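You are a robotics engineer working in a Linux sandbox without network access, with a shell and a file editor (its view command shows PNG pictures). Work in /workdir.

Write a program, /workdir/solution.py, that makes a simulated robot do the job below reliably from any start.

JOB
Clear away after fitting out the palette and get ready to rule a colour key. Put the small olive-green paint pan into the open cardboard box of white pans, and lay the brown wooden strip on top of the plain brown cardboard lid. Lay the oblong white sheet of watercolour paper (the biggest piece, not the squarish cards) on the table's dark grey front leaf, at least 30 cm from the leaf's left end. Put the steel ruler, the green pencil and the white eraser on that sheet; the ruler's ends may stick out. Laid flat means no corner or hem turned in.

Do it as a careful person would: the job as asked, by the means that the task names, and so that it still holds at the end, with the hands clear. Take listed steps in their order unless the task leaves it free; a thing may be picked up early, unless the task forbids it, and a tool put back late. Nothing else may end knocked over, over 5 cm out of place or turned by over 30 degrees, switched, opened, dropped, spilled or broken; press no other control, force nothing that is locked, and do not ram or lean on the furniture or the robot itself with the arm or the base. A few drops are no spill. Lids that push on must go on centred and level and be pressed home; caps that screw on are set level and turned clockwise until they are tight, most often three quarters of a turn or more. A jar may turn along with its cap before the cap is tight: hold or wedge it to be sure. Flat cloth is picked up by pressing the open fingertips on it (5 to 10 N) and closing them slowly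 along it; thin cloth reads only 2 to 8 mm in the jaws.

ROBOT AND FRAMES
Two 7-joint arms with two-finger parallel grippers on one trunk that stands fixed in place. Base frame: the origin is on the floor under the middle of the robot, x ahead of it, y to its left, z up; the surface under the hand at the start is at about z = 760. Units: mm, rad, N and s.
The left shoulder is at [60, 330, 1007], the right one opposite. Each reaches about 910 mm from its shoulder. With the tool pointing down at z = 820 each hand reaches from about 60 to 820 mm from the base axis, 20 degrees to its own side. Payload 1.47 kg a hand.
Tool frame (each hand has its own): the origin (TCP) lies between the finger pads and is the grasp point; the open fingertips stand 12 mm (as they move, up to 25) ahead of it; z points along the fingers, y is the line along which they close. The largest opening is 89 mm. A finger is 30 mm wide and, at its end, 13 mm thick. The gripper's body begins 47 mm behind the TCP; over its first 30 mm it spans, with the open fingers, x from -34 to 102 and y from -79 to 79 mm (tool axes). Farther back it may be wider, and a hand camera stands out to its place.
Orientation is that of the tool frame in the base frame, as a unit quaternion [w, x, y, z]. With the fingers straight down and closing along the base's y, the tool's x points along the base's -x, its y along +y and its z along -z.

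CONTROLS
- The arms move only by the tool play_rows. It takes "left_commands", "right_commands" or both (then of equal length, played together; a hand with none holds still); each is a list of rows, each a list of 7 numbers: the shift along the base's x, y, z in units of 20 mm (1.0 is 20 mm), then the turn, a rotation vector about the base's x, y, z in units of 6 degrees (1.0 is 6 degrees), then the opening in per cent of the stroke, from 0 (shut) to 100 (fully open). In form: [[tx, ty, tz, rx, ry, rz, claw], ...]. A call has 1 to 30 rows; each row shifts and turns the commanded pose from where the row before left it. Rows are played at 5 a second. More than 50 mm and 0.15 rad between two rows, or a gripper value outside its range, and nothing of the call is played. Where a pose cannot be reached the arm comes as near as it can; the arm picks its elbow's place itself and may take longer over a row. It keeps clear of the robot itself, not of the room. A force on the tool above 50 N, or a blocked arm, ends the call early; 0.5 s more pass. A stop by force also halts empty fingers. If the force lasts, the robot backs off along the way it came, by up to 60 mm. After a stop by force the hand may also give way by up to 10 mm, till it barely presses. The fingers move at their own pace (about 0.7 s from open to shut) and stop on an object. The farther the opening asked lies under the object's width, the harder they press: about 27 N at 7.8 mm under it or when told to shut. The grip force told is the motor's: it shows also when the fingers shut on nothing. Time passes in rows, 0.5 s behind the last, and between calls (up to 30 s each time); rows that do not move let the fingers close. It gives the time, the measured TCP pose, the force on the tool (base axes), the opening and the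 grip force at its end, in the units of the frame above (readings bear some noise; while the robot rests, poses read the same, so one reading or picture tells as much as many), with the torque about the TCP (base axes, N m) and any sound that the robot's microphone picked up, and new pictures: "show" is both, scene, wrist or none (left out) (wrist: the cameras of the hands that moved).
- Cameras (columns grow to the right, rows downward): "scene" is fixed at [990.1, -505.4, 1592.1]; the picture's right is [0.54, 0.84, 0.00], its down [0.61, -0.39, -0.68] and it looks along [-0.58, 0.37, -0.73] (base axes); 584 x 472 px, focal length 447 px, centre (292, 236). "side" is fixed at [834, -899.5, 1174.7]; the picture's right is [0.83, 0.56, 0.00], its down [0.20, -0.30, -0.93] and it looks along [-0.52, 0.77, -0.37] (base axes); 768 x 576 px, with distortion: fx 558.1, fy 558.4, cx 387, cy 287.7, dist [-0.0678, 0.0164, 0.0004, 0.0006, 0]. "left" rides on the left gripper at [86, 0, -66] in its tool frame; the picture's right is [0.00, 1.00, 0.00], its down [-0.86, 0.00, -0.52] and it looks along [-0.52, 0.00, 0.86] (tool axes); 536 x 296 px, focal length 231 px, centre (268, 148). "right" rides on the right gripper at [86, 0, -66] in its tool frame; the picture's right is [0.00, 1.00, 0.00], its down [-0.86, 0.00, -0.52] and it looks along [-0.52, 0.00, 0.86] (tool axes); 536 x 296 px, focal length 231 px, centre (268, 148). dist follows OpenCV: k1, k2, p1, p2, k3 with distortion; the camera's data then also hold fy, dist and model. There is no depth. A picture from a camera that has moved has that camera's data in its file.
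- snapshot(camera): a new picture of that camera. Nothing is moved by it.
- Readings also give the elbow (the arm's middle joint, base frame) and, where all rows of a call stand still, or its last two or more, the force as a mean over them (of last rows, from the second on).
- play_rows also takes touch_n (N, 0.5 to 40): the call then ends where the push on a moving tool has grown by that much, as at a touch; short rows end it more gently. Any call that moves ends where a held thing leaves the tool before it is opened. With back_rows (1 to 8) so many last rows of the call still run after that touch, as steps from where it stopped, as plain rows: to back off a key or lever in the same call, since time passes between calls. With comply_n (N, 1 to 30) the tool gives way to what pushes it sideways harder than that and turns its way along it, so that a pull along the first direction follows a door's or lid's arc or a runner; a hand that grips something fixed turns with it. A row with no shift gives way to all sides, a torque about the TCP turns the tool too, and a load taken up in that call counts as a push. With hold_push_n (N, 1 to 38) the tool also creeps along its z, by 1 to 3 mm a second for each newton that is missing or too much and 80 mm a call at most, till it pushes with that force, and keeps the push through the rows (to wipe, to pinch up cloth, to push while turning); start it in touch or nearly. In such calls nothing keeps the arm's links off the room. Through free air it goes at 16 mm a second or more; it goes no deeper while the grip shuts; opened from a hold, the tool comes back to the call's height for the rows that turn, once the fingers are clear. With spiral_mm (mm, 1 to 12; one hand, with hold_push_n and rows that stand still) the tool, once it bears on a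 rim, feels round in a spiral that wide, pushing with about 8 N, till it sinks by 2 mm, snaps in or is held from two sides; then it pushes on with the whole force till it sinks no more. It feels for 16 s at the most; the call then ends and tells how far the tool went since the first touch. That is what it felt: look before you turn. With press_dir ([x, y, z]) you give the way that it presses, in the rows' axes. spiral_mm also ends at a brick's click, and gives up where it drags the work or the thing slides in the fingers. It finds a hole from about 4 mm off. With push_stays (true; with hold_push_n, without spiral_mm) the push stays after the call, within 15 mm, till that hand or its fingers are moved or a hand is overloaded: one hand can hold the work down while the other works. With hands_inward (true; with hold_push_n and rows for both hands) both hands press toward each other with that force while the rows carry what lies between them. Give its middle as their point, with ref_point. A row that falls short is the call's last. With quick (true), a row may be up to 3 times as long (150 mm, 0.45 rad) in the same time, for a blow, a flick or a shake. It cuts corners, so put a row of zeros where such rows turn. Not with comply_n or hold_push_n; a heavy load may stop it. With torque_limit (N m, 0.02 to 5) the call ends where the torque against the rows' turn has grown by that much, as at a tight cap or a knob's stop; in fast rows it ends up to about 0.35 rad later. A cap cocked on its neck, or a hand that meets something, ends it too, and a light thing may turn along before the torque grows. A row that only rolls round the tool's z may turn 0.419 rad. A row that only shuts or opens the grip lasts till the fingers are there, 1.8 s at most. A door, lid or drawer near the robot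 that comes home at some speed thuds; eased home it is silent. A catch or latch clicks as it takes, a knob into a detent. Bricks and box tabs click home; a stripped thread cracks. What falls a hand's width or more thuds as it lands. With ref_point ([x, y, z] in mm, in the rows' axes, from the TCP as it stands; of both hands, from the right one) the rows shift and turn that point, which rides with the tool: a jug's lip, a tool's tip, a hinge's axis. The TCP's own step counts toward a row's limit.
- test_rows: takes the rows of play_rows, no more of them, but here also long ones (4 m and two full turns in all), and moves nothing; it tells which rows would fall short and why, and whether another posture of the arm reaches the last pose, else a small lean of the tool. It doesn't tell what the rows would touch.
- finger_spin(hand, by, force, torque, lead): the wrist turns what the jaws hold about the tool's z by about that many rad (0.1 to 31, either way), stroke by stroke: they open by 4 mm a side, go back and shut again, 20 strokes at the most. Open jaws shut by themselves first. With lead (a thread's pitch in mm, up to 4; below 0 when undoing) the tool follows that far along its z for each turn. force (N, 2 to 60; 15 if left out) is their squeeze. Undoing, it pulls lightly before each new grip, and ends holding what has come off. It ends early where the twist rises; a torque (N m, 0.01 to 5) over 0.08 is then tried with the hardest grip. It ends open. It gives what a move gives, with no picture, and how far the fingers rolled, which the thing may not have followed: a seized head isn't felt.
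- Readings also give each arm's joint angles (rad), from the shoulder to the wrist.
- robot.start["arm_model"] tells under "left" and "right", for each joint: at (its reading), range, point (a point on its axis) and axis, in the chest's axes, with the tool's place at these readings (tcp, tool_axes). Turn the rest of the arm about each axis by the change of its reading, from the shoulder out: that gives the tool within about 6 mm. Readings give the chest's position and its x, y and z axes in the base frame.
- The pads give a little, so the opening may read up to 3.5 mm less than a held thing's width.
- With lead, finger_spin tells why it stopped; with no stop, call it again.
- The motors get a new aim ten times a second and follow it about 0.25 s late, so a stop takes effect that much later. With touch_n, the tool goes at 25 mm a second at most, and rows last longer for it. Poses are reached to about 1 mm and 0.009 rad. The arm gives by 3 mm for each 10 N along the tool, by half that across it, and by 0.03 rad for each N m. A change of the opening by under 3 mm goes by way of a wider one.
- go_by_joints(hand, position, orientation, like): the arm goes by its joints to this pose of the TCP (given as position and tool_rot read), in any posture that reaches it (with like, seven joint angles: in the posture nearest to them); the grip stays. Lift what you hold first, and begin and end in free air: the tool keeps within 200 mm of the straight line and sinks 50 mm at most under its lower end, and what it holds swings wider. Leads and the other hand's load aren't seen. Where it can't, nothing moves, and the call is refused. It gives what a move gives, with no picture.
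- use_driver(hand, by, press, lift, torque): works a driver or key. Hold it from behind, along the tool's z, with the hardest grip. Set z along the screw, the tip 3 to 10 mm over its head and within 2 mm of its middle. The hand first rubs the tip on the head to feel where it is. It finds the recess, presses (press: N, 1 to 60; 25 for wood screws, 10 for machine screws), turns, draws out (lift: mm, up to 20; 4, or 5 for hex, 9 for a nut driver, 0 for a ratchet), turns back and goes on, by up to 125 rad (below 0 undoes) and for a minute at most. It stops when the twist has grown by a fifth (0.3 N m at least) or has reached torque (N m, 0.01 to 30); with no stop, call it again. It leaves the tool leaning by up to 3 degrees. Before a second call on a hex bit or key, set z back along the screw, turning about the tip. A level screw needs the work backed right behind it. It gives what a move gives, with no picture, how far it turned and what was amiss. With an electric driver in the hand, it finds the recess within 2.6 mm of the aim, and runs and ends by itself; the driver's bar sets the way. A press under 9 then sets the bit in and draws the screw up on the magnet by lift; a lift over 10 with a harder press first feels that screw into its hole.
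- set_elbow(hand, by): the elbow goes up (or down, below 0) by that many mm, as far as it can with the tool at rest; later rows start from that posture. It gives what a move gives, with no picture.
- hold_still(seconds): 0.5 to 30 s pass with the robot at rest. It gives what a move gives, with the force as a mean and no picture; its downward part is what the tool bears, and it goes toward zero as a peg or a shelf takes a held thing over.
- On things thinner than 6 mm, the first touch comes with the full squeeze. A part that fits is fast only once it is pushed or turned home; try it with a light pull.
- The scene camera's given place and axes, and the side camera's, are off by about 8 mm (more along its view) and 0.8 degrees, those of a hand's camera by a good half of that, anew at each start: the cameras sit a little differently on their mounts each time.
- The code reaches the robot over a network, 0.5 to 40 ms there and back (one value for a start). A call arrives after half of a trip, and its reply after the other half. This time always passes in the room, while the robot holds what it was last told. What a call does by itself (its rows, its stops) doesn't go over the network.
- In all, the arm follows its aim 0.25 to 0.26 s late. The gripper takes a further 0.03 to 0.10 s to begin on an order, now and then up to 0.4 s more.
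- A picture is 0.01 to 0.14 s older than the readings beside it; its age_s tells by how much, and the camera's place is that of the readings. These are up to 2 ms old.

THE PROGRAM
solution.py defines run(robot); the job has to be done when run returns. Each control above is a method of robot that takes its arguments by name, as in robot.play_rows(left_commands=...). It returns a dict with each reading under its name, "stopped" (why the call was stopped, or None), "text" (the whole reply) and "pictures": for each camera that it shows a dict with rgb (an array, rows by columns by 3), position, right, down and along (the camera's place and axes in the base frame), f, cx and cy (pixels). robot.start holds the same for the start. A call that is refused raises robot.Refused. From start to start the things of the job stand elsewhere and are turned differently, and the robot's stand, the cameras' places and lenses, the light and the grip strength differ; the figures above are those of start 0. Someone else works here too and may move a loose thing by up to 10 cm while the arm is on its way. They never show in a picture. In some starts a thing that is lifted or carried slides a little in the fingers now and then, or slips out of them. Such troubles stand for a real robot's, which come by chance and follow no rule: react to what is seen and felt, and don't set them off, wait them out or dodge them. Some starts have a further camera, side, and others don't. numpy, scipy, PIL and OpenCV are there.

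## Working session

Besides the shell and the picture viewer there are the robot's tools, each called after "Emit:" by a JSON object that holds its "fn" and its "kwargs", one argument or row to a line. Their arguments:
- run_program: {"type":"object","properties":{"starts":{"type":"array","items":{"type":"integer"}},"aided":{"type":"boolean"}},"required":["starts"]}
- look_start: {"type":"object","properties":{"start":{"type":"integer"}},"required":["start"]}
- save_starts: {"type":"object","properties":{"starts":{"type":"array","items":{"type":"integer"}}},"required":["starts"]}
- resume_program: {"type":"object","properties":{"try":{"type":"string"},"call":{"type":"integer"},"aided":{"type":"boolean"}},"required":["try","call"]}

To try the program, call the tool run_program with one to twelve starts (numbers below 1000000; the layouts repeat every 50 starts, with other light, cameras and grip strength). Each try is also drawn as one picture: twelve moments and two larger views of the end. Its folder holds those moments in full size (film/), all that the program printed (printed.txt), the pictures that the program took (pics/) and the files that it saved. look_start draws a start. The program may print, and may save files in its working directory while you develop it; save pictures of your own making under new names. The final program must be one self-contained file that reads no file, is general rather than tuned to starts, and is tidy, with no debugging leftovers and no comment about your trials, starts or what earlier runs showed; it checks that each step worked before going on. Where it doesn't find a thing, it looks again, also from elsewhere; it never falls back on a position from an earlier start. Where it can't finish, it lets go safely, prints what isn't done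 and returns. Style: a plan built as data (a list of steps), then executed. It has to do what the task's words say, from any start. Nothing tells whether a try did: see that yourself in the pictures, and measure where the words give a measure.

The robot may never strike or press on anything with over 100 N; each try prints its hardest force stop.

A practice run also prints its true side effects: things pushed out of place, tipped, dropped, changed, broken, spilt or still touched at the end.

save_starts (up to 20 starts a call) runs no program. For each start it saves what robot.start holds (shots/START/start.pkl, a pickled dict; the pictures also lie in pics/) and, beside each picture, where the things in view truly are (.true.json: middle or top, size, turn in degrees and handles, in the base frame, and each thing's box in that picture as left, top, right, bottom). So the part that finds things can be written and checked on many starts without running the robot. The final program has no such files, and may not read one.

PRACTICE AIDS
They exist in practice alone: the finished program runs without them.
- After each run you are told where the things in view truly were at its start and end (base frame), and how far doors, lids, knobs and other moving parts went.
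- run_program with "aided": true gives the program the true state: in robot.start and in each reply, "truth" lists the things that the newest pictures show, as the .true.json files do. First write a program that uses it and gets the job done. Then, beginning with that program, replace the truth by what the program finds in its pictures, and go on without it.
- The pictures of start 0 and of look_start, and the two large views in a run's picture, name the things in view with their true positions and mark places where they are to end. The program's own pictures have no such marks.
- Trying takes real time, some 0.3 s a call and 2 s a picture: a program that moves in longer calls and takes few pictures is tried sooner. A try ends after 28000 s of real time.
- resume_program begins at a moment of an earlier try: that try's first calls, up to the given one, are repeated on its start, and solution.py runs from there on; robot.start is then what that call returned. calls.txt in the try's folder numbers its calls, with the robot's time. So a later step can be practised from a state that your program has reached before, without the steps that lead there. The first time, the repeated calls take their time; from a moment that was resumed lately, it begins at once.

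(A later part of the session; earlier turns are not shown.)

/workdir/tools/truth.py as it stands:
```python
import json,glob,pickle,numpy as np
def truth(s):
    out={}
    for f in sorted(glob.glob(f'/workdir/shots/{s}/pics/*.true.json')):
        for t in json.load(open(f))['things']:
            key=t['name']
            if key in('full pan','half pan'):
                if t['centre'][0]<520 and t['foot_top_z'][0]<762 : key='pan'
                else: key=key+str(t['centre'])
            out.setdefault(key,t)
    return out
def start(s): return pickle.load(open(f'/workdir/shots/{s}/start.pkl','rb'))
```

```bash
cd /workdir/tools; python3 -c "
from truth import *
import cv2
for s in range(30):
    st=start(s)
    print(s,list(st['pictures']),st['left_position'],st['right_position'],st['chest position'],st['chest axes'][0],st['pictures']['scene']['position'],st['pictures']['scene']['f'],st['pictures']['left']['f'],st['pictures']['right']['f'], st['left_tool_rot'])
for k in range(0,30,6):
    ims=[start(s)['pictures']['scene']['rgb'] for s in range(k,k+6)]
    m=np.vstack([np.hstack(ims[:3]),np.hstack(ims[3:])])
    cv2.imwrite(f'/workdir/pics/scenes{k}.png',m[...,::-1])
"
```

```text
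0 ['scene', 'right', 'left', 'side'] [440.7, 141.1, 1021.2] [418.5, -197.6, 1038.1] [0.0, -0.0, 1007.1] [1.0, -0.0002, 0.0] [ 990.1 -505.4 1592.1] 447.4 231.0 231.0 [0.0, 0.0, 1.0, 0.0]
1 ['scene', 'right', 'left', 'side'] [384.5, 74.7, 1067.3] [472.1, -332.9, 1058.7] [-0.0, 0.0, 1006.9] [1.0, -0.0002, 0.0] [ 871.6 -581.8 1518. ] 466.4 231.0 231.0 [0.0, 0.0, 1.0, 0.0]
2 ['scene', 'right', 'left', 'side'] [484.8, 224.3, 1008.1] [416.2, -202.5, 1051.8] [-0.1, 0.0, 1007.0] [1.0, -0.0002, 0.0] [ 911.4 -750.6 1403.3] 472.2 231.0 231.0 [0.001, 0.0, 1.0, 0.0]
3 ['scene', 'right', 'left', 'side'] [450.2, 107.3, 1028.9] [432.6, -307.9, 1027.3] [-0.0, -0.0, 1007.0] [1.0, -0.0002, 0.0] [1213.6  219.6 1503.3] 471.2 231.0 231.0 [0.0, 0.0, 1.0, 0.0]
4 ['scene', 'right', 'left', 'side'] [419.2, 196.4, 1012.6] [557.0, -323.5, 1009.7] [-0.1, -0.1, 1007.1] [1.0, -0.0002, 0.0] [ 919.2  672.3 1949.8] 581.1 231.0 231.0 [0.0, 0.0, 1.0, 0.0]
5 ['scene', 'right', 'left', 'side'] [364.9, 142.2, 1102.5] [352.8, -169.5, 1107.9] [0.1, 0.0, 1007.0] [1.0, 0.0, 0.0] [ 722.4  653.1 1566. ] 444.7 231.0 231.0 [0.0, 0.0, 1.0, 0.0]
6 ['scene', 'right', 'left', 'side'] [378.6, 100.8, 1100.1] [421.2, -192.2, 1069.0] [-0.1, 0.1, 1006.9] [1.0, -0.0002, 0.0] [ 789.5 1056.6 1637.7] 648.4 231.0 231.0 [0.0, 0.0, 1.0, 0.0]
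7 ['scene', 'right', 'left', 'side'] [446.1, 123.1, 1009.2] [428.8, -174.1, 1025.9] [0.0, -0.1, 1006.8] [1.0, -0.0002, 0.0] [ 721.  -775.3 1469.9] 430.2 231.0 231.0 [0.0, 0.0, 1.0, 0.0]
8 ['scene', 'right', 'left', 'side'] [381.9, 87.1, 1075.0] [375.2, -270.3, 1064.8] [0.1, 0.0, 1007.0] [1.0, -0.0002, 0.0] [1086.3 -573.1 1412.5] 477.9 231.0 231.0 [0.0, 0.0, 1.0, 0.0]
9 ['scene', 'right', 'left', 'side'] [384.4, 74.3, 1062.2] [405.0, -223.6, 1068.6] [0.2, 0.1, 1007.1] [1.0, -0.0002, 0.0] [1200.9 -520.2 1912.9] 648.4 231.0 231.0 [0.0, 0.0, 1.0, 0.0]
10 ['scene', 'right', 'left', 'side'] [441.0, 139.9, 1027.0] [435.6, -239.1, 1096.1] [0.0, -0.0, 1007.0] [1.0, -0.0002, 0.0] [1018.5 -538.8 1599.8] 455.0 231.0 231.0 [0.0, 0.0, 1.0, 0.0]
11 ['scene', 'right', 'left', 'side'] [372.8, 119.6, 1070.6] [338.7, -196.6, 1116.8] [0.0, -0.1, 1007.0] [1.0, -0.0002, 0.0] [1045.2  421.  1598.6] 439.9 231.0 231.0 [0.0, 0.0, 1.0, 0.0]
12 ['scene', 'right', 'left', 'side'] [402.9, 227.6, 1083.4] [379.9, -94.7, 1075.3] [0.0, 0.2, 1006.9] [1.0, -0.0002, 0.0] [1138.   -52.1 1682.7] 571.1 231.0 231.0 [0.001, 0.0, 1.0, 0.0]
13 ['scene', 'right', 'left', 'side'] [431.1, 168.9, 1033.9] [431.4, -167.3, 1044.5] [-0.0, 0.1, 1007.1] [1.0, -0.0002, 0.0] [ 930.5  418.6 1654.3] 454.8 231.0 231.0 [0.0, 0.0, 1.0, 0.0]
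14 ['scene', 'right', 'left', 'side'] [420.4, 252.9, 1022.7] [380.1, -94.2, 1089.8] [0.1, -0.0, 1007.0] [1.0, 0.0, 0.0] [ 804.7 -530.6 1496.9] 459.4 231.0 231.0 [0.0, 0.0, 1.0, 0.0]
15 ['scene', 'right', 'left', 'side'] [443.6, 131.5, 1059.8] [499.5, -280.5, 1026.9] [-0.0, 0.2, 1007.0] [1.0, -0.0002, 0.0] [1064.2 -606.3 1468.6] 438.8 231.0 231.0 [0.0, 0.0, 1.0, 0.0]
16 ['scene', 'right', 'left', 'side'] [447.5, 117.7, 1021.6] [429.5, -172.2, 1062.4] [0.1, -0.2, 1006.8] [1.0, -0.0002, 0.0] [ 907.   496.2 1650.7] 486.9 231.0 231.0 [0.0, 0.0, 1.0, 0.0]
17 ['scene', 'right', 'left', 'side'] [417.6, 199.5, 1070.8] [431.9, -166.9, 1064.8] [-0.1, -0.1, 1007.0] [1.0, -0.0002, 0.0] [ 893.6 -365.4 1596.2] 478.1 231.0 231.0 [0.0, 0.0, 1.0, 0.0]
18 ['scene', 'right', 'left', 'side'] [424.9, 182.8, 1054.9] [352.1, -171.1, 1094.4] [-0.0, -0.0, 1006.8] [1.0, 0.0, 0.0] [ 865.3 -904.7 1791.4] 648.4 231.0 231.0 [0.0, 0.0, 1.0, 0.0]
19 ['scene', 'right', 'left', 'side'] [383.8, 78.1, 1113.4] [352.7, -170.3, 1103.3] [0.0, -0.1, 1006.8] [1.0, 0.0, 0.0] [ 706.1  509.  1701.8] 453.6 231.0 231.0 [0.0, 0.0, 1.0, 0.0]
20 ['scene', 'right', 'left', 'side'] [441.4, 139.4, 1051.6] [547.8, -319.0, 1013.2] [-0.0, 0.1, 1006.9] [1.0, -0.0002, 0.0] [1090.9  334.6 1486.2] 521.6 231.0 231.0 [0.0, 0.0, 1.0, 0.0]
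21 ['scene', 'right', 'left', 'side'] [435.5, 156.5, 1072.4] [412.7, -209.3, 1021.1] [-0.0, -0.1, 1007.0] [1.0, -0.0002, 0.0] [ 883.5  448.1 1634.9] 488.0 231.0 231.0 [0.0, 0.0, 1.0, 0.0]
22 ['scene', 'right', 'left', 'side'] [419.4, 195.5, 1045.4] [425.0, -183.0, 1032.1] [-0.1, -0.2, 1006.9] [1.0, -0.0002, 0.0] [1223.4 -359.1 1467.3] 518.5 231.0 231.0 [0.0, 0.0, 1.0, 0.0]
23 ['scene', 'right', 'left', 'side'] [437.2, 151.4, 1009.8] [390.5, -248.3, 1071.4] [-0.0, -0.0, 1006.9] [1.0, -0.0002, 0.0] [1112.4  439.7 1404.2] 541.5 231.0 231.0 [0.0, 0.0, 1.0, 0.0]
24 ['scene', 'right', 'left', 'side'] [431.9, 166.7, 1054.6] [416.8, -200.9, 1016.0] [-0.1, -0.0, 1007.2] [1.0, -0.0002, 0.0] [ 839.8 -530.7 1541.1] 449.5 231.0 231.0 [0.0, 0.0, 1.0, 0.0]
25 ['scene', 'right', 'left', 'side'] [449.3, 210.2, 1076.9] [422.5, -189.4, 1019.2] [-0.1, 0.1, 1007.0] [1.0, -0.0002, 0.0] [1172.6 -143.7 1548.5] 524.6 231.0 231.0 [0.0, 0.0, 1.0, 0.0]
26 ['scene', 'right', 'left', 'side'] [387.2, 58.2, 1081.1] [405.0, -224.2, 1085.2] [0.1, -0.0, 1006.9] [1.0, -0.0002, 0.0] [1045.2  321.3 1621.5] 497.3 231.0 231.0 [0.001, 0.0, 1.0, -0.001]
27 ['scene', 'right', 'left', 'side'] [409.0, 216.7, 1079.7] [437.7, -150.8, 1021.6] [-0.1, -0.0, 1007.0] [1.0, -0.0002, 0.0] [ 796.4 -655.4 1436.4] 486.6 231.0 231.0 [0.0, 0.0, 1.0, 0.0]
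28 ['scene', 'right', 'left', 'side'] [369.2, 130.9, 1111.4] [431.9, -166.2, 1032.7] [-0.0, 0.1, 1007.0] [1.0, -0.0002, 0.0] [1020.3 -185.4 1685.8] 493.8 231.0 231.0 [0.0, 0.0, 1.0, 0.0]
29 ['scene', 'right', 'left', 'side'] [375.6, 110.6, 1094.8] [407.4, -219.6, 1042.3] [-0.0, -0.0, 1006.9] [1.0, -0.0002, 0.0] [ 929.6  514.5 1570.2] 462.7 231.0 231.0 [0.0, 0.0, 1.0, 0.0]
```

View /workdir/pics/scenes0.png

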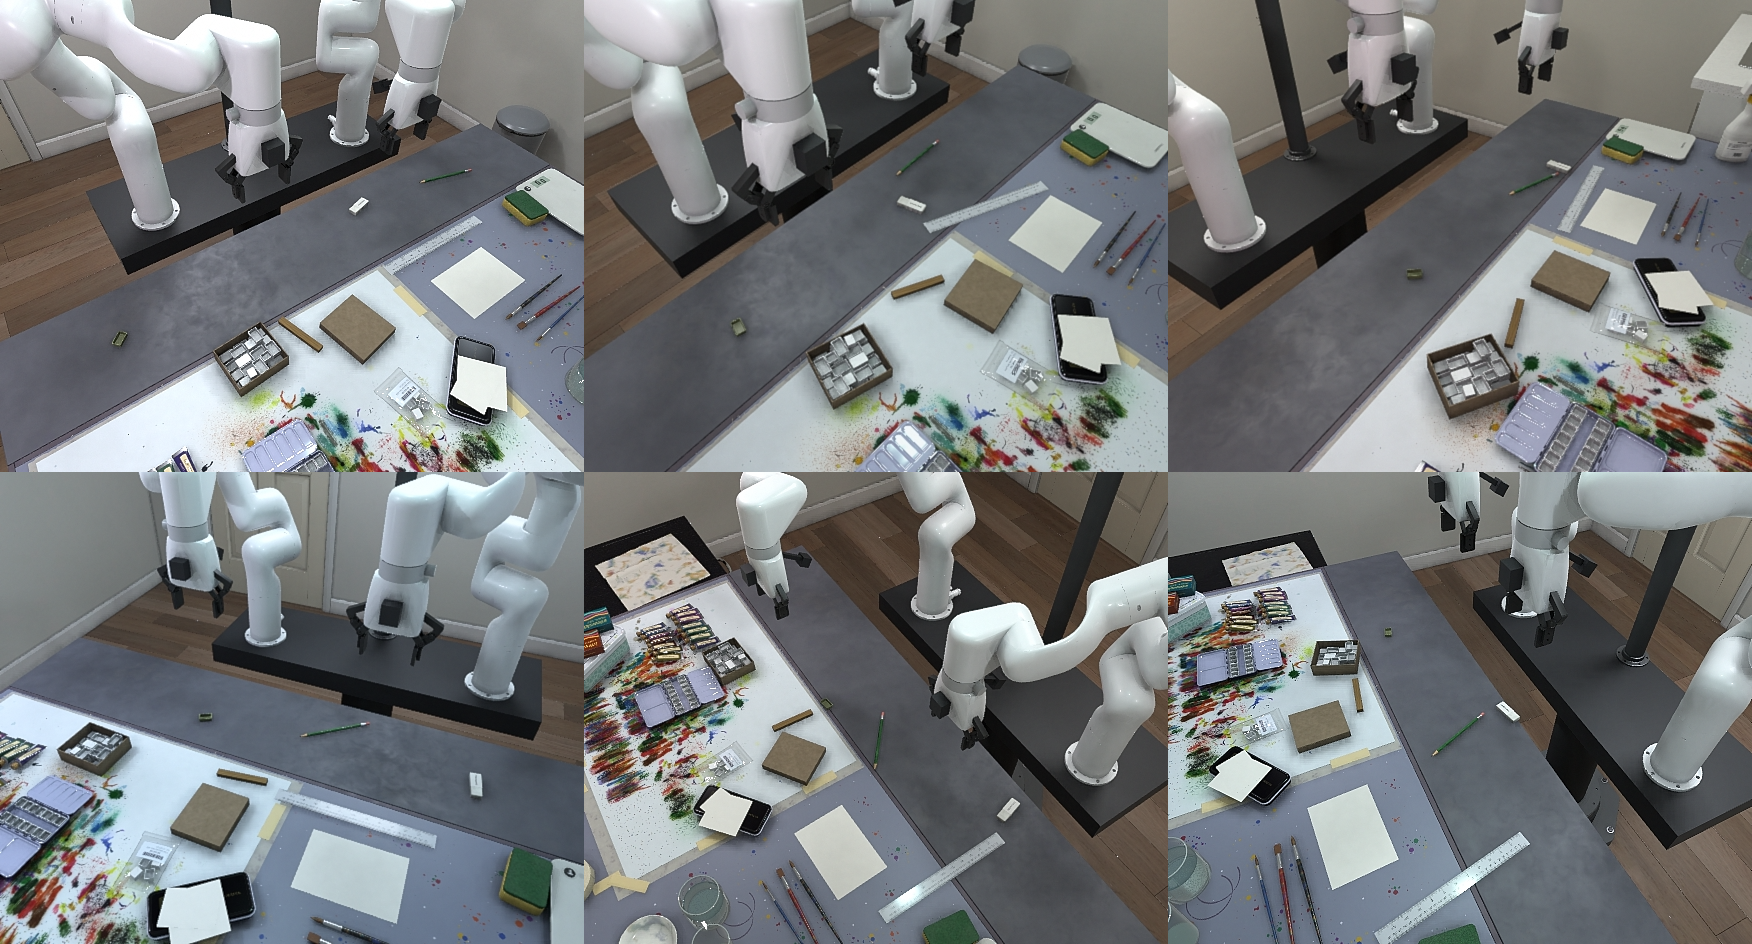

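View /workdir/pics/scenes6.png

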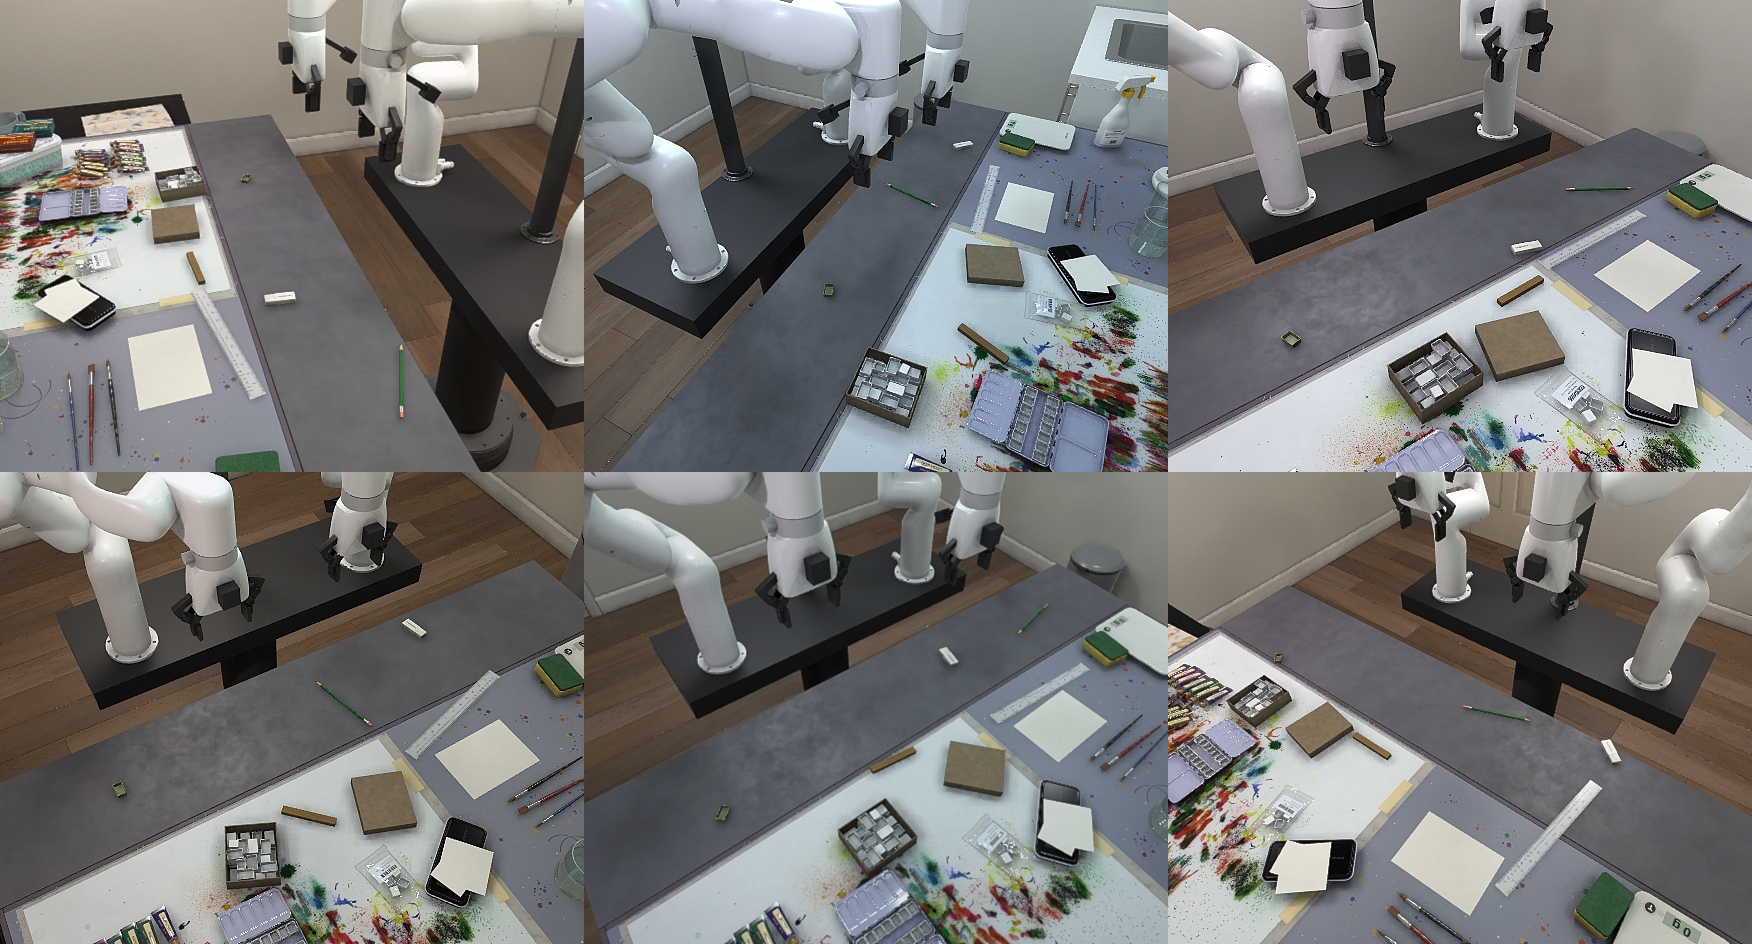

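```bash
cd /workdir/tools; python3 -c "
from truth import *
import cv2
for s in range(30):
    T=truth(s); b=T['cardboard box']; L=T['table front leaf']['top']; off=np.array([L[0]-391,L[1]+150])
    sh=T['watercolour paper sheet']
    a=np.radians(b['yaw']); R=np.array([[np.cos(a),np.sin(a)],[-np.sin(a),np.cos(a)]])
    top=[(tuple(np.round(R@(np.array(t['centre'][:2])-b['centre'][:2])).astype(int).tolist()),t['size'][1],t['centre'][2],t['tilt']) for k,t in T.items() if 'pan[' in k and t['centre'][2]>783]
    pan=[t['centre'] for k,t in T.items() if (k=='pan' or 'pan[' in k) and t['centre'][2]<767]
    print(s,off,np.array(sh['centre'][:2])-off,np.array(pan[0][:2])-off if pan else None,top)
print(set(k.split('[')[0] for s in range(30) for k in truth(s)))
ims=[]
for s in range(6):
    st=start(s)
    ims.append(np.hstack([st['pictures']['right']['rgb'],st['pictures']['left']['rgb']]))
cv2.imwrite('/workdir/pics/wrists.png',np.vstack(ims)[...,::-1])
"
```

```text
0 [0. 0.] [695. 200.] [ 394. -537.] [((29, -31), 30.0, 789.0, 0), ((-14, -41), 30.0, 789.0, 0)]
1 [  0. -50.] [695. 200.] [ 403. -411.] [((-32, 19), 19.0, 789.0, 179), ((-31, -2), 30.0, 789.0, 0), ((-21, -23), 19.0, 789.0, 0), ((-14, -41), 30.0, 789.0, 0)]
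2 [50.  0.] [695. 200.] [ 430. -230.] [((29, -31), 30.0, 789.0, 0)]
3 [ 50. -50.] [695. 200.] [ 440. -239.] [((30, -30), 30.0, 789.0, 0), ((-14, -42), 30.0, 789.0, 0)]
4 [0. 0.] [695. 200.] [ 522. -160.] [((-32, 18), 19.0, 789.0, 179), ((-29, -2), 30.0, 789.0, 0), ((-18, -22), 19.0, 789.0, 0)]
5 [50.  0.] [695. 200.] [ 437. -346.] [((-13, -42), 30.0, 789.0, 0), ((30, -31), 30.0, 789.0, 0), ((-20, -22), 19.0, 789.0, 0)]
6 [100.   0.] [695. 200.] [ 420. -399.] [((-13, -41), 30.0, 789.0, 0), ((-20, -22), 19.0, 789.0, 0), ((-31, -1), 30.0, 789.0, 0), ((-33, 19), 19.0, 789.0, 179), ((30, -31), 30.0, 789.0, 0)]
7 [0. 0.] [695. 200.] [ 379. -286.] [((-14, -42), 30.0, 789.0, 0), ((-21, -23), 19.0, 789.0, 0), ((-31, -2), 30.0, 789.0, 0), ((-33, 19), 19.0, 789.0, 179)]
8 [ 50. -50.] [695. 200.] [ 448. -437.] [((30, -31), 30.0, 789.0, 0)]
9 [50.  0.] [695. 200.] [ 397. -499.] [((-33, 19), 19.0, 789.0, 179)]
10 [50.  0.] [695. 200.] [ 450. -518.] [((-33, 19), 19.0, 789.0, 179), ((-31, -2), 30.0, 789.0, 0), ((-21, -22), 19.0, 789.0, 0), ((-14, -42), 30.0, 789.0, 0)]
11 [100.   0.] [695. 200.] [ 514. -514.] []
12 [100.  50.] [695. 200.] [412. -67.] [((30, -32), 30.0, 789.0, 0), ((-14, -42), 30.0, 789.0, 0)]
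13 [100.   0.] [695. 200.] [ 487. -179.] [((-33, 19), 19.0, 789.0, 179), ((-31, -2), 30.0, 789.0, 0), ((-20, -23), 19.0, 789.0, 0)]
14 [ 0. 50.] [695. 200.] [ 479. -281.] [((-14, -42), 30.0, 789.0, 0), ((29, -31), 30.0, 789.0, 0), ((-20, -22), 19.0, 789.0, 0)]
15 [100. -50.] [695. 200.] [ 455. -104.] [((30, -31), 30.0, 789.0, 0)]
16 [100.   0.] [695. 200.] [ 301. -297.] [((29, -31), 30.0, 789.0, 0), ((-14, -41), 30.0, 789.0, 0)]
17 [ 0. 50.] [695. 200.] [436. -68.] [((-14, -42), 30.0, 789.0, 0), ((30, -31), 30.0, 789.0, 0), ((-20, -23), 19.0, 789.0, 0)]
18 [100.   0.] [695. 200.] [ 398. -159.] []
19 [ 50. -50.] [695. 200.] [ 446. -330.] []
20 [0. 0.] [695. 200.] [ 351. -167.] [((-33, 20), 19.0, 789.0, 179), ((29, -31), 30.0, 789.0, 0)]
21 [ 50. -50.] [695. 200.] [ 524. -189.] [((-33, 19), 19.0, 789.0, 179), ((-32, -2), 30.0, 789.0, 0), ((-20, -22), 19.0, 789.0, 0)]
22 [50.  0.] [695. 200.] [ 438. -362.] [((-31, -2), 30.0, 789.0, 0), ((-33, 19), 19.0, 789.0, 179), ((-20, -22), 19.0, 789.0, 0), ((-14, -42), 30.0, 789.0, 0)]
23 [0. 0.] [695. 200.] [ 504. -422.] [((30, -31), 30.0, 789.0, 0)]
24 [50.  0.] [695. 200.] [ 505. -386.] [((-33, 20), 19.0, 789.0, 179)]
25 [0. 0.] [695. 200.] [ 444. -163.] [((-14, -42), 30.0, 789.0, 0), ((29, -31), 30.0, 789.0, 0), ((-20, -22), 19.0, 789.0, 0)]
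26 [  0. -50.] [695. 200.] [ 464. -545.] [((30, -31), 30.0, 789.0, 0)]
27 [100.  50.] [695. 200.] [ 402. -101.] [((-31, -2), 30.0, 789.0, 0), ((-33, 19), 19.0, 789.0, 179), ((-20, -22), 19.0, 789.0, 0), ((-14, -42), 30.0, 789.0, 0)]
28 [50.  0.] [695. 200.] [ 461. -437.] [((-14, -42), 30.0, 789.0, 0), ((-20, -22), 19.0, 789.0, 0), ((-30, -1), 30.0, 789.0, 0), ((-32, 19), 19.0, 789.0, 179)]
29 [50.  0.] [695. 200.] [ 513. -149.] [((-34, 19), 19.0, 789.0, 179)]
{'full pan', 'half pan', 'wooden strip', 'kitchen scale tare button', 'cardboard box lid', 'pencil', 'eraser', 'cardboard box', 'sponge', 'pan', 'watercolour paper sheet', 'steel ruler', 'table front leaf'}
```

View /workdir/pics/wrists.png

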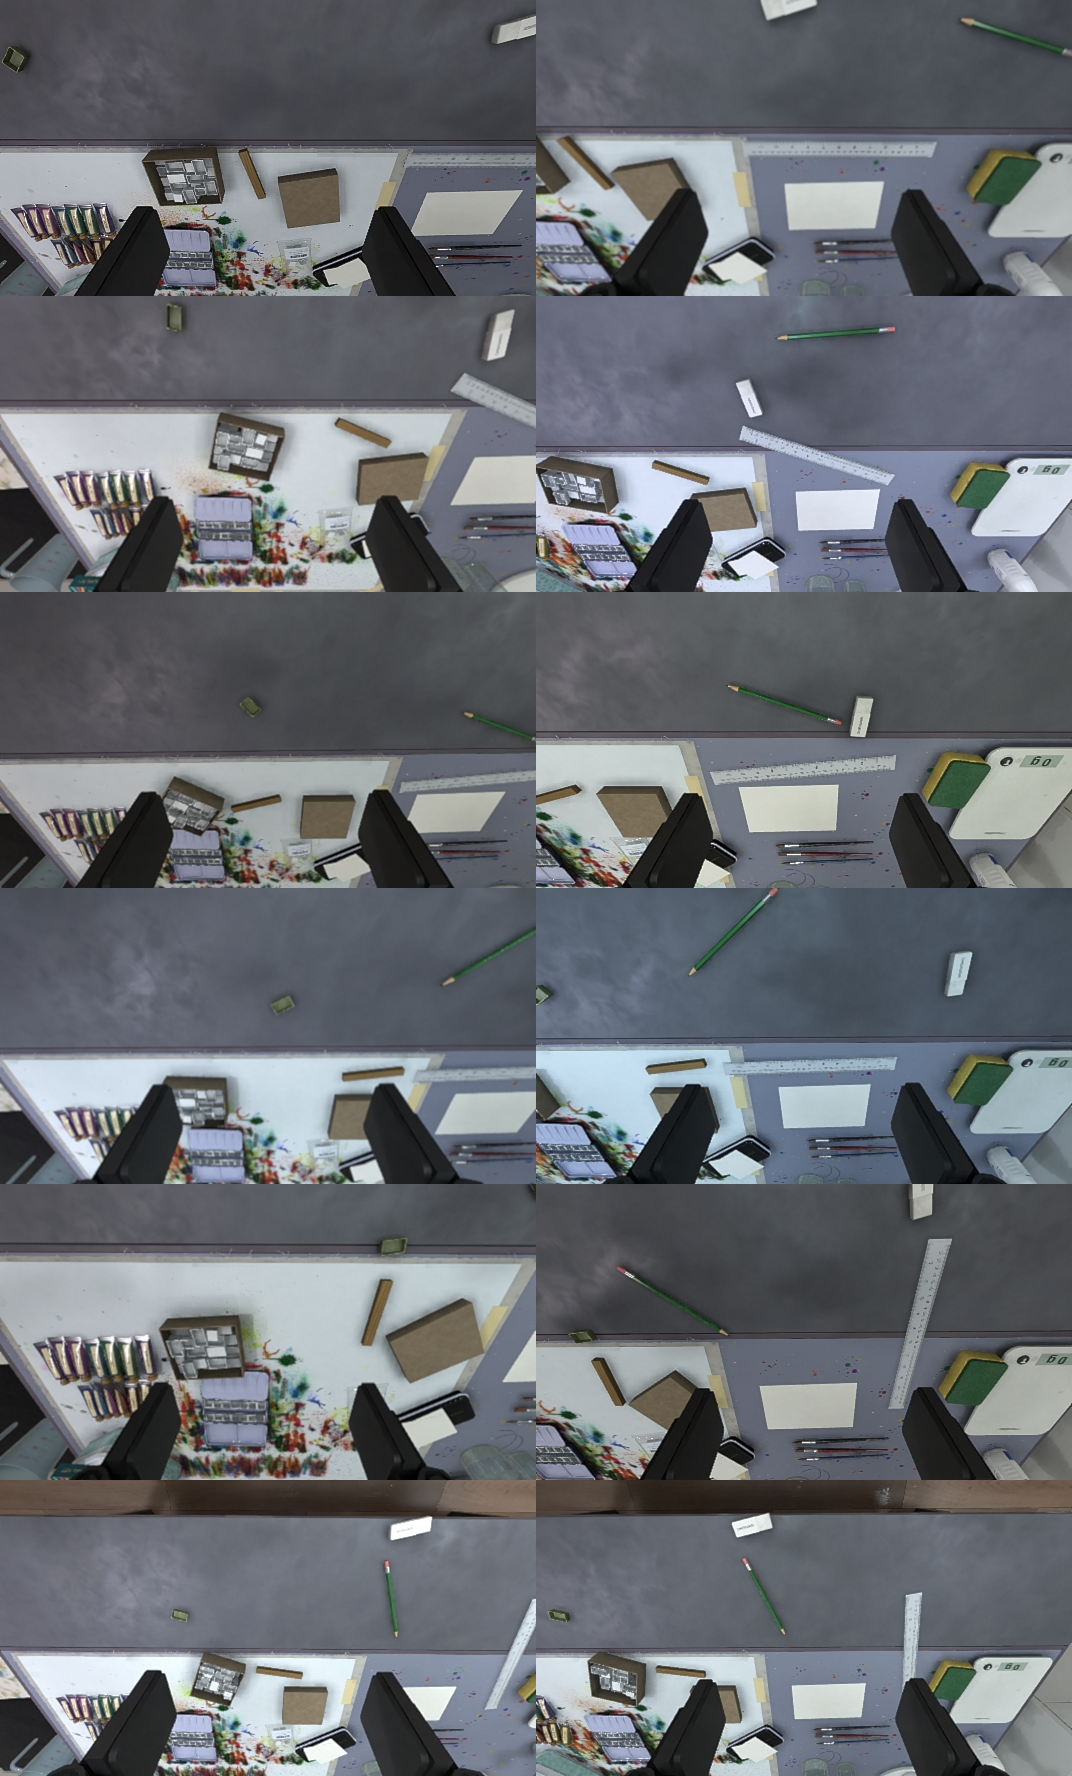

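```bash
cd /workdir; mkdir -p exp; cat > exp/base.py <<'E'
import numpy as np, pickle, time
from scipy.spatial.transform import Rotation as Rot

def down(yaw=0.0, pitch=0.0):
    return Rot.from_euler('z', yaw) * Rot.from_euler('y', np.pi + pitch)

class Arm:
    def __init__(s, robot, side):
        s.robot, s.side = robot, side
        s.claw = 100.0
        s.take(robot.start)
    def take(s, r):
        s.r = r
        k = s.side
        s.p = np.array(r[k+'_position'], float)
        w, x, y, z = r[k+'_tool_rot']
        s.R = Rot.from_quat([x, y, z, w])
        s.f = np.array(r[k+'_contact_force']); s.open = r[k+'_opening']; s.ff = r[k+'_finger_force']
        return r
    def say(s, tag):
        print(f"{tag}: t={s.r['t']} p={s.p} rv={np.round((s.R*down().inv()).as_rotvec(degrees=True),2)} f={s.f} open={s.open} ff={s.ff} tq={s.r[s.side+'_ft_torque']} stopped={s.r['stopped']}")
    def play(s, rows, **kw):
        rows = [[float(v) for v in r] for r in rows]
        s.claw = rows[-1][6]
        return s.take(s.robot.play_rows(**{s.side+'_commands': rows}, **kw))
    def move(s, p=None, R=None, mm=None, step=40, n=None, rest=0, **kw):
        d = np.zeros(3) if p is None else np.array(p, float) - s.p
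        rv = np.zeros(3) if R is None else (R * s.R.inv()).as_rotvec()
        claw = s.claw if mm is None else min(100, mm/89*100)
        n = n or int(max(1, np.ceil(np.linalg.norm(d)/step), np.ceil(np.linalg.norm(rv)/0.14)))
        rows = [[*(d/n/20), *(np.degrees(rv)/n/6), claw]]*n + [[0]*6+[claw]]*rest
        while len(rows) > 30:
            s.play(rows[:30]); rows = rows[30:]
        return s.play(rows, **kw)
    def snap(s, cam=None):
        return s.robot.snapshot(camera=cam or s.side)['pictures'][cam or s.side]

def thing(r, name):
    return [t for t in (r['truth']['things'] if isinstance(r['truth'],dict) else r['truth']) if t['name']==name]
E
cat > exp/e1.py <<'E'
def run(robot):
    print(type(robot.start['truth']))
    L = Arm(robot,'left')
    for mm in (89,70,50,40,30,15,0):
        L.move([420,0,800],down(),mm=mm,rest=3); L.say('above')
        L.move([420,0,765],step=5,touch_n=3); L.say(f'touch {mm}')
    print(L.r['text'])
    L.move([420,0,900],mm=89)
    L.move([695,200,850],down(),mm=89,show='both'); L.say('above sheet')
    L.move([695,200,785],down(),mm=70,rest=2,show='wrist'); L.say('above sheet')
    L.move([695,200,765],step=5,touch_n=3); L.say('touch')
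    L.play([[0]*6+[L.claw]]*3,hold_push_n=7); L.say('push')
    for a,b in ((70,50),(50,30),(30,0)):
        L.play([[0]*6+[c/89*100] for c in np.linspace(a,b,7)[1:]],hold_push_n=7,show='both'); L.say('close'); L.snap('side')
        print(thing(L.r,'watercolour paper sheet'))
    L.move(L.p+[0,0,30],step=10,show='both'); L.say('lift'); L.snap('side')
    L.move(L.p+[0,0,70],step=20,show='both'); L.say('lift'); L.snap('side')
    print(thing(L.r,'watercolour paper sheet'))
    L.move([400,-20,L.p[2]],step=25,show='both'); L.say('carry'); L.snap('side')
    L.move([400,-20,800],step=25,show='both'); L.say('carry'); L.snap('side')
    L.move([400,-20,775],step=5,touch_n=2,show='both'); L.say('down'); L.snap('side')
    L.play([[0]*6+[c/89*100] for c in np.linspace(0,70,9)[1:]],show='both'); L.say('open'); L.snap('side')
    L.move([400,-20,900],step=25,show='both'); L.say('up'); L.snap('side')
    print(thing(L.r,'watercolour paper sheet'))
E
cat exp/base.py exp/e1.py > solution.py
```

```text
(no output)
```

Emit:
{"fn": "run_program", "kwargs": {
  "starts": [0],
  "aided": true
}}

```text
start 0: the program ran to its end; ended at 54 s after 39 calls; force stops 0; side effects: none; picture: runs/003_start0/film.png
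truly, at the start (base frame, mm): full pan middle [394.0, -537.0, 765.0], turned 43.0 degrees; cardboard box middle [585.0, -336.0, 779.0], turned -177.0 degrees; wooden strip middle [589.0, -223.0, 767.0], turned 17.0 degrees; cardboard box lid middle [644.0, -117.0, 772.0], turned 101.0 degrees; watercolour paper sheet middle [695.0, 200.0, 760.0]; table front leaf top [391.0, -150.0, 760.0], turned -90.0 degrees; steel ruler middle [560.0, 200.0, 761.0], turned -90.0 degrees; pencil middle [392.0, 413.0, 764.0], turned -104.0 degrees; eraser middle [355.0, 125.0, 766.0], turned -74.0 degrees; full pan middle [554.0, -307.0, 789.0], turned -84.0 degrees; half pan middle [550.0, -295.0, 779.0], turned -86.0 degrees; half pan middle [569.0, -292.0, 779.0], turned -86.0 degrees; full pan middle [548.0, -303.0, 769.0], turned -178.0 degrees; full pan middle [560.0, -319.0, 779.0], turned -176.0 degrees; full pan middle [597.0, -294.0, 789.0], turned -85.0 degrees; full pan middle [594.0, -292.0, 779.0], turned -86.0 degrees
truly, at the end (base frame, mm): full pan middle [394.0, -537.0, 765.0], turned 43.0 degrees; cardboard box middle [585.0, -336.0, 779.0], turned -177.0 degrees; wooden strip middle [589.0, -223.0, 767.0], turned 17.0 degrees; cardboard box lid middle [644.0, -117.0, 772.0], turned 101.0 degrees; watercolour paper sheet middle [696.0, 196.0, 760.0]; table front leaf top [391.0, -150.0, 760.0], turned -90.0 degrees; steel ruler middle [560.0, 200.0, 761.0], turned -90.0 degrees; pencil middle [392.0, 413.0, 764.0], turned -104.0 degrees; eraser middle [355.0, 125.0, 766.0], turned -74.0 degrees; full pan middle [554.0, -307.0, 789.0], turned -84.0 degrees; half pan middle [550.0, -295.0, 779.0], turned -86.0 degrees; half pan middle [569.0, -292.0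, 779.0], turned -86.0 degrees; full pan middle [548.0, -303.0, 769.0], turned -178.0 degrees; full pan middle [560.0, -319.0, 779.0], turned -176.0 degrees; full pan middle [597.0, -294.0, 789.0], turned -85.0 degrees; full pan middle [594.0, -292.0, 779.0], turned -86.0 degrees
truly, parts that move: paper tin lid turns from 0 (shut) to 150 (open) degrees: -0 at the start, -0 to -0 on the way, -0 at the end
p=[698.7 198.4 784.1] rv=[-0.11 -0.8   0.46] f=[ 0.8 -0.1  7.2] open=50.6 ff=3.2 tq=[0.02, 0.09, 0.04] stopped=None
[{'name': 'watercolour paper sheet', 'centre': [697.0, 200.0, 760.0], 'corners': [[763.0, 112.0, 760.0], [756.0, 292.0, 760.0], [631.0, 287.0, 760.0], [638.0, 107.0, 760.0]], 'top_z': 760.0}]
close: t=33.5 p=[698.5 199.8 785.9] rv=[-0.11 -0.46  0.11] f=[ 0.3 -0.2  6.4] open=29.4 ff=0.6 tq=[0.11, 0.08, -0.02] stopped=None
[{'name': 'watercolour paper sheet', 'centre': [697.0, 199.0, 760.0], 'corners': [[763.0, 111.0, 760.0], [756.0, 291.0, 760.0], [631.0, 286.0, 760.0], [638.0, 106.0, 760.0]], 'top_z': 760.0}]
close: t=41.1 p=[697.9 200.1 785.4] rv=[-0.   -0.69  0.34] f=[-0.1  1.4  6.7] open=0.2 ff=22.7 tq=[0.02, 0.07, -0.01] stopped=None
[{'name': 'watercolour paper sheet', 'centre': [697.0, 196.0, 760.0], 'corners': [[763.0, 109.0, 760.0], [755.0, 289.0, 760.0], [630.0, 283.0, 760.0], [639.0, 103.0, 760.0]], 'top_z': 760.0}]
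lift: t=42.1 p=[697.3 199.1 790.5] rv=[ 0.34 -0.8   0.34] f=[-0.2  0.3  0.9] open=0.2 ff=22.0 tq=[0.0, -0.04, -0.02] stopped=stopped in row 3 (left hand): the held thing left the tool; the commanded pose is now the measured one
lift: t=43.5 p=[698.1 199.6 860.4] rv=[ 0.34 -0.69  0.23] f=[-0.1  0.  -0.3] open=0.2 ff=22.1 tq=[0.0, 0.01, 0.04] stopped=None
[{'name': 'watercolour paper sheet', 'centre': [696.0, 196.0, 760.0], 'corners': [[763.0, 109.0, 760.0], [755.0, 289.0, 760.0], [630.0, 283.0, 760.0], [638.0, 103.0, 760.0]], 'top_z': 760.0}]
carry: t=47.0 p=[398.1 -19.9 861.3] rv=[ 0.34 -0.8   0.34] f=[-0.6 -0.2  0.6] open=0.2 ff=22.0 tq=[-0.01, 0.02, 0.02] stopped=None
carry: t=48.2 p=[401.7 -20.7 799.7] rv=[ 0.34 -0.57  0.34] f=[ 0.1  0.6 -0.4] open=0.2 ff=22.3 tq=[0.02, 0.03, -0.01] stopped=None
down: t=49.7 p=[399.9 -19.6 784.6] rv=[ 0.34 -0.57  0.23] f=[-0.4  0.1  0.3] open=0.2 ff=21.4 tq=[-0.02, 0.02, 0.0] stopped=stopped in row 5 (left hand): the force on the tool changed by as much as was asked; the commanded pose now lies on the row's line, as far along as the tool got
open: t=52.3 p=[399.9 -19.2 784.6] rv=[ 0.23 -0.46  0.11] f=[ 0.4 -0.2  0.4] open=70.1 ff=0.1 tq=[0.01, 0.0, -0.04] stopped=None
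up: t=53.8 p=[399.5 -18.  900. ] rv=[-0.   -0.69  0.11] f=[-0.3 -0.4  1.9] open=70.1 ff=0.1 tq=[-0.02, -0.01, -0.02] stopped=None
[{'name': 'watercolour paper sheet', 'centre': [696.0, 196.0, 760.0], 'corners': [[763.0, 109.0, 760.0], [755.0, 289.0, 760.0], [630.0, 283.0, 760.0], [638.0, 103.0, 760.0]], 'top_z': 760.0}]
```

```bash
cd /workdir; ls runs/003_start0 runs/003_start0/pics | head -80; head -60 runs/003_start0/printed.txt | cut -c1-230; cat runs/003_start0/calls.txt | cut -c1-200 | head -20
```

```text
runs/003_start0:
calls.txt
film
film.png
pics
printed.txt
solution.py

runs/003_start0/pics:
000_left.json
000_left.png
000_right.json
000_right.png
000_scene.json
000_scene.png
000_side.json
000_side.png
020_left.json
020_left.png
020_scene.json
020_scene.png
021_left.json
021_left.png
024_left.json
024_left.png
024_scene.json
024_scene.png
025_side.json
025_side.png
026_left.json
026_left.png
026_scene.json
026_scene.png
027_side.json
027_side.png
028_left.json
028_left.png
028_scene.json
028_scene.png
029_side.json
029_side.png
030_left.json
030_left.png
030_scene.json
030_scene.png
031_side.json
031_side.png
032_left.json
032_left.png
032_scene.json
032_scene.png
033_side.json
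033_side.png
034_left.json
034_left.png
034_scene.json
034_scene.png
035_side.json
035_side.png
036_left.json
036_left.png
036_scene.json
036_scene.png
037_side.json
037_side.png
038_left.json
038_left.png
038_scene.json
038_scene.png
039_side.json
039_side.png
040_left.json
040_left.png
040_scene.json
040_scene.png
041_side.json
041_side.png
042_left.json
042_left.png
042_scene.json
<class 'list'>
above: t=2.6 p=[420.4   0.  800.3] rv=[0. 0. 0.] f=[ 0.4 -0.2  0. ] open=88.8 ff=0.1 tq=[-0.03, 0.0, 0.02] stopped=None
touch 89: t=4.7 p=[ 4.192e+02 -6.000e-01  7.723e+02] rv=[0. 0. 0.] f=[0.8 0.6 1.4] open=88.8 ff=0.3 tq=[-0.04, 0.0, -0.05] stopped=stopped in row 8 (left hand): the force on the tool changed by as much as was asked; the commanded 
above: t=6.0 p=[421.1  -1.8 800.8] rv=[0. 0. 0.] f=[-0.4 -0.4  0. ] open=70.5 ff=0.1 tq=[0.04, 0.02, 0.0] stopped=None
touch 70: t=7.9 p=[4.192e+02 6.000e-01 7.787e+02] rv=[0. 0. 0.] f=[-0.7 -0.3  0.9] open=70.5 ff=0.0 tq=[-0.05, 0.0, 0.02] stopped=stopped in row 7 (left hand): the force on the tool changed by as much as was asked; the commanded p
above: t=9.2 p=[420.1   1.5 800. ] rv=[0.11 0.11 0.  ] f=[ 0.  -0.8 -0.2] open=50.5 ff=0.0 tq=[0.01, -0.03, -0.02] stopped=None
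touch 50: t=10.8 p=[ 4.205e+02 -6.000e-01  7.830e+02] rv=[0.   0.11 0.  ] f=[-0.1  0.4  0.6] open=50.5 ff=0.0 tq=[0.02, -0.01, 0.0] stopped=stopped in row 6 (left hand): the force on the tool changed by as much as was asked; the c
above: t=12.2 p=[419.6   1.5 800.4] rv=[0.   0.11 0.  ] f=[-0.3  0.   0. ] open=40.2 ff=0.1 tq=[0.0, 0.0, 0.01] stopped=None
touch 40: t=13.8 p=[ 4.202e+02 -3.000e-01  7.841e+02] rv=[0.   0.11 0.  ] f=[0.5 0.2 0.5] open=40.2 ff=0.0 tq=[-0.05, -0.03, -0.01] stopped=stopped in row 6 (left hand): the force on the tool changed by as much as was asked; the c
above: t=15.1 p=[ 4.205e+02 -4.000e-01  7.996e+02] rv=[-0.11 -0.34 -0.  ] f=[ 0.4  0.1 -0.4] open=30.4 ff=0.2 tq=[-0.02, -0.01, 0.02] stopped=None
touch 30: t=16.5 p=[4.212e+02 6.000e-01 7.850e+02] rv=[-0.11 -0.23 -0.  ] f=[-0.1  1.   0.7] open=30.4 ff=0.3 tq=[0.03, 0.0, -0.03] stopped=stopped in row 5 (left hand): the force on the tool changed by as much as was asked; the c
above: t=17.8 p=[419.7  -1.7 800.4] rv=[ 0.11  0.11 -0.11] f=[-0.4  0.6  1.6] open=15.0 ff=0.0 tq=[-0.01, 0.01, 0.01] stopped=None
touch 15: t=19.4 p=[4.189e+02 3.000e-01 7.855e+02] rv=[ 0.11  0.11 -0.11] f=[-0.3  0.7  0.7] open=15.0 ff=0.1 tq=[-0.01, 0.01, 0.0] stopped=stopped in row 6 (left hand): the force on the tool changed by as much as was asked; the c
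above: t=20.8 p=[421.    0.8 799.7] rv=[ 0.11  0.11 -0.11] f=[ 0.7  0.6 -0.4] open=0.0 ff=19.6 tq=[-0.01, 0.0, 0.01] stopped=None
touch 0: t=22.2 p=[ 4.187e+02 -3.000e-01  7.843e+02] rv=[ 0.11  0.11 -0.11] f=[-0.2 -0.1 -0.2] open=0.0 ff=19.5 tq=[-0.03, 0.01, 0.04] stopped=stopped in row 5 (left hand): the force on the tool changed by as much as was asked; th
t: 22.2
left_position: [418.7, -0.3, 784.3]
left_tool_rot: [-0.001, 0.001, 1.0, 0.001]
left_contact_force: [-0.2, -0.1, -0.2]
left_ft_torque: [-0.03, 0.01, 0.04]
left_opening: 0.0
left_finger_force: 19.5
left_joint angles: [0.74, 0.349, 0.003, 2.169, -0.003, 0.625, -2.396]
left_elbow: [169.2, 229.3, 1265.9]
right_position: [418.4, -197.7, 1038.1]
right_tool_rot: [0.0, 0.0, 1.0, 0.0]
right_contact_force: [-0.2, -0.3, 0.5]
right_ft_torque: [0.02, 0.02, -0.01]
right_opening: 88.6
right_finger_force: 0.0
right_joint angles: [1.401, -0.539, -0.836, 2.15, -0.398, 1.389, -2.423]
right_elbow: [78.8, -455.6, 1275.5]
left joints allow a turn about the tool's z of: [1.396, -6.109]
chest position: [0.0, -0.0, 1007.1]
chest axes: [[1.0, 0.0, 0.0], [0.0, 1.0, 0.0], [0.0, 0.0, 1.0]]
stopped in row 5 (left hand): the force on the tool changed by as much as was asked; the commanded pose now lies on the row's line, as far along as the tool got
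above sheet: t=25.8 p=[695.1 196.  853.8] rv=[ 0.    0.11 -0.11] f=[ 0.2 -0.6  1. ] open=89.1 ff=0.1 tq=[0.03, -0.01, 0.0] stopped=None
above sheet: t=27.1 p=[696.8 199.3 785.4] rv=[-0.   -0.11  0.34] f=[ 0.4  0.4 -0.3] open=69.6 ff=0.1 tq=[0.01, 0.02, 0.01] stopped=None
touch: t=28.3 p=[696.7 199.  780. ] rv=[-0.   -0.11  0.34] f=[-0.3 -0.9  0.6] open=69.6 ff=0.3 tq=[0.02, 0.03, 0.0] stopped=stopped in row 3 (left hand): the force on the tool changed by as much as was asked; the commanded pose no
push: t=29.4 p=[697.9 198.8 779.7] rv=[-0.   -0.34  0.34] f=[-0.7  0.7  6.5] open=70.7 ff=0.9 tq=[0.04, 0.09, -0.01] stopped=None
close: t=31.3 p=[698.7 198.4 784.1] rv=[-0.11 -0.8   0.46] f=[ 0.8 -0.1  7.2] open=50.6 ff=3.2 tq=[0.02, 0.09, 0.04] stopped=None
[{'name': 'watercolour paper sheet', 'centre': [697.0, 200.0, 760.0], 'corners': [[763.0, 112.0, 760.0], [756.0, 292.0, 760.0], [631.0, 287.0, 760.0], [638.0, 107.0, 760.0]], 'top_z': 760.0}]
close: t=33.5 p=[698.5 199.8 785.9] rv=[-0.11 -0.46  0.11] f=[ 0.3 -0.2  6.4] open=29.4 ff=0.6 tq=[0.11, 0.08, -0.02] stopped=None
[{'name': 'watercolour paper sheet', 'centre': [697.0, 199.0, 760.0], 'corners': [[763.0, 111.0, 760.0], [756.0, 291.0, 760.0], [631.0, 286.0, 760.0], [638.0, 106.0, 760.0]], 'top_z': 760.0}]
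close: t=41.1 p=[697.9 200.1 785.4] rv=[-0.   -0.69  0.34] f=[-0.1  1.4  6.7] open=0.2 ff=22.7 tq=[0.02, 0.07, -0.01] stopped=None
[{'name': 'watercolour paper sheet', 'centre': [697.0, 196.0, 760.0], 'corners': [[763.0, 109.0, 760.0], [755.0, 289.0, 760.0], [630.0, 283.0, 760.0], [639.0, 103.0, 760.0]], 'top_z': 760.0}]
lift: t=42.1 p=[697.3 199.1 790.5] rv=[ 0.34 -0.8   0.34] f=[-0.2  0.3  0.9] open=0.2 ff=22.0 tq=[0.0, -0.04, -0.02] stopped=stopped in row 3 (left hand): the held thing left the tool; the commanded pose is now the measured one
lift: t=43.5 p=[698.1 199.6 860.4] rv=[ 0.34 -0.69  0.23] f=[-0.1  0.  -0.3] open=0.2 ff=22.1 tq=[0.0, 0.01, 0.04] stopped=None
[{'name': 'watercolour paper sheet', 'centre': [696.0, 196.0, 760.0], 'corners': [[763.0, 109.0, 760.0], [755.0, 289.0, 760.0], [630.0, 283.0, 760.0], [638.0, 103.0, 760.0]], 'top_z': 760.0}]
carry: t=47.0 p=[398.1 -19.9 861.3] rv=[ 0.34 -0.8   0.34] f=[-0.6 -0.2  0.6] open=0.2 ff=22.0 tq=[-0.01, 0.02, 0.02] stopped=None
carry: t=48.2 p=[401.7 -20.7 799.7] rv=[ 0.34 -0.57  0.34] f=[ 0.1  0.6 -0.4] open=0.2 ff=22.3 tq=[0.02, 0.03, -0.01] stopped=None
down: t=49.7 p=[399.9 -19.6 784.6] rv=[ 0.34 -0.57  0.23] f=[-0.4  0.1  0.3] open=0.2 ff=21.4 tq=[-0.02, 0.02, 0.0] stopped=stopped in row 5 (left hand): the force on the tool changed by as much as was asked; the commanded pose no
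open: t=52.3 p=[399.9 -19.2 784.6] rv=[ 0.23 -0.46  0.11] f=[ 0.4 -0.2  0.4] open=70.1 ff=0.1 tq=[0.01, 0.0, -0.04] stopped=None
up: t=53.8 p=[399.5 -18.  900. ] rv=[-0.   -0.69  0.11] f=[-0.3 -0.4  1.9] open=70.1 ff=0.1 tq=[-0.02, -0.01, -0.02] stopped=None
[{'name': 'watercolour paper sheet', 'centre': [696.0, 196.0, 760.0], 'corners': [[763.0, 109.0, 760.0], [755.0, 289.0, 760.0], [630.0, 283.0, 760.0], [638.0, 103.0, 760.0]], 'top_z': 760.0}]
1 2.6 s play_rows
2 4.7 s play_rows
3 6.0 s play_rows
4 7.9 s play_rows
5 9.2 s play_rows
6 10.8 s play_rows
7 12.2 s play_rows
8 13.8 s play_rows
9 15.1 s play_rows
10 16.5 s play_rows
11 17.8 s play_rows
12 19.4 s play_rows
13 20.8 s play_rows
14 22.2 s play_rows
15 23.5 s play_rows
16 25.8 s play_rows
17 27.1 s play_rows
18 28.3 s play_rows
19 29.4 s play_rows
20 31.3 s play_rows
```

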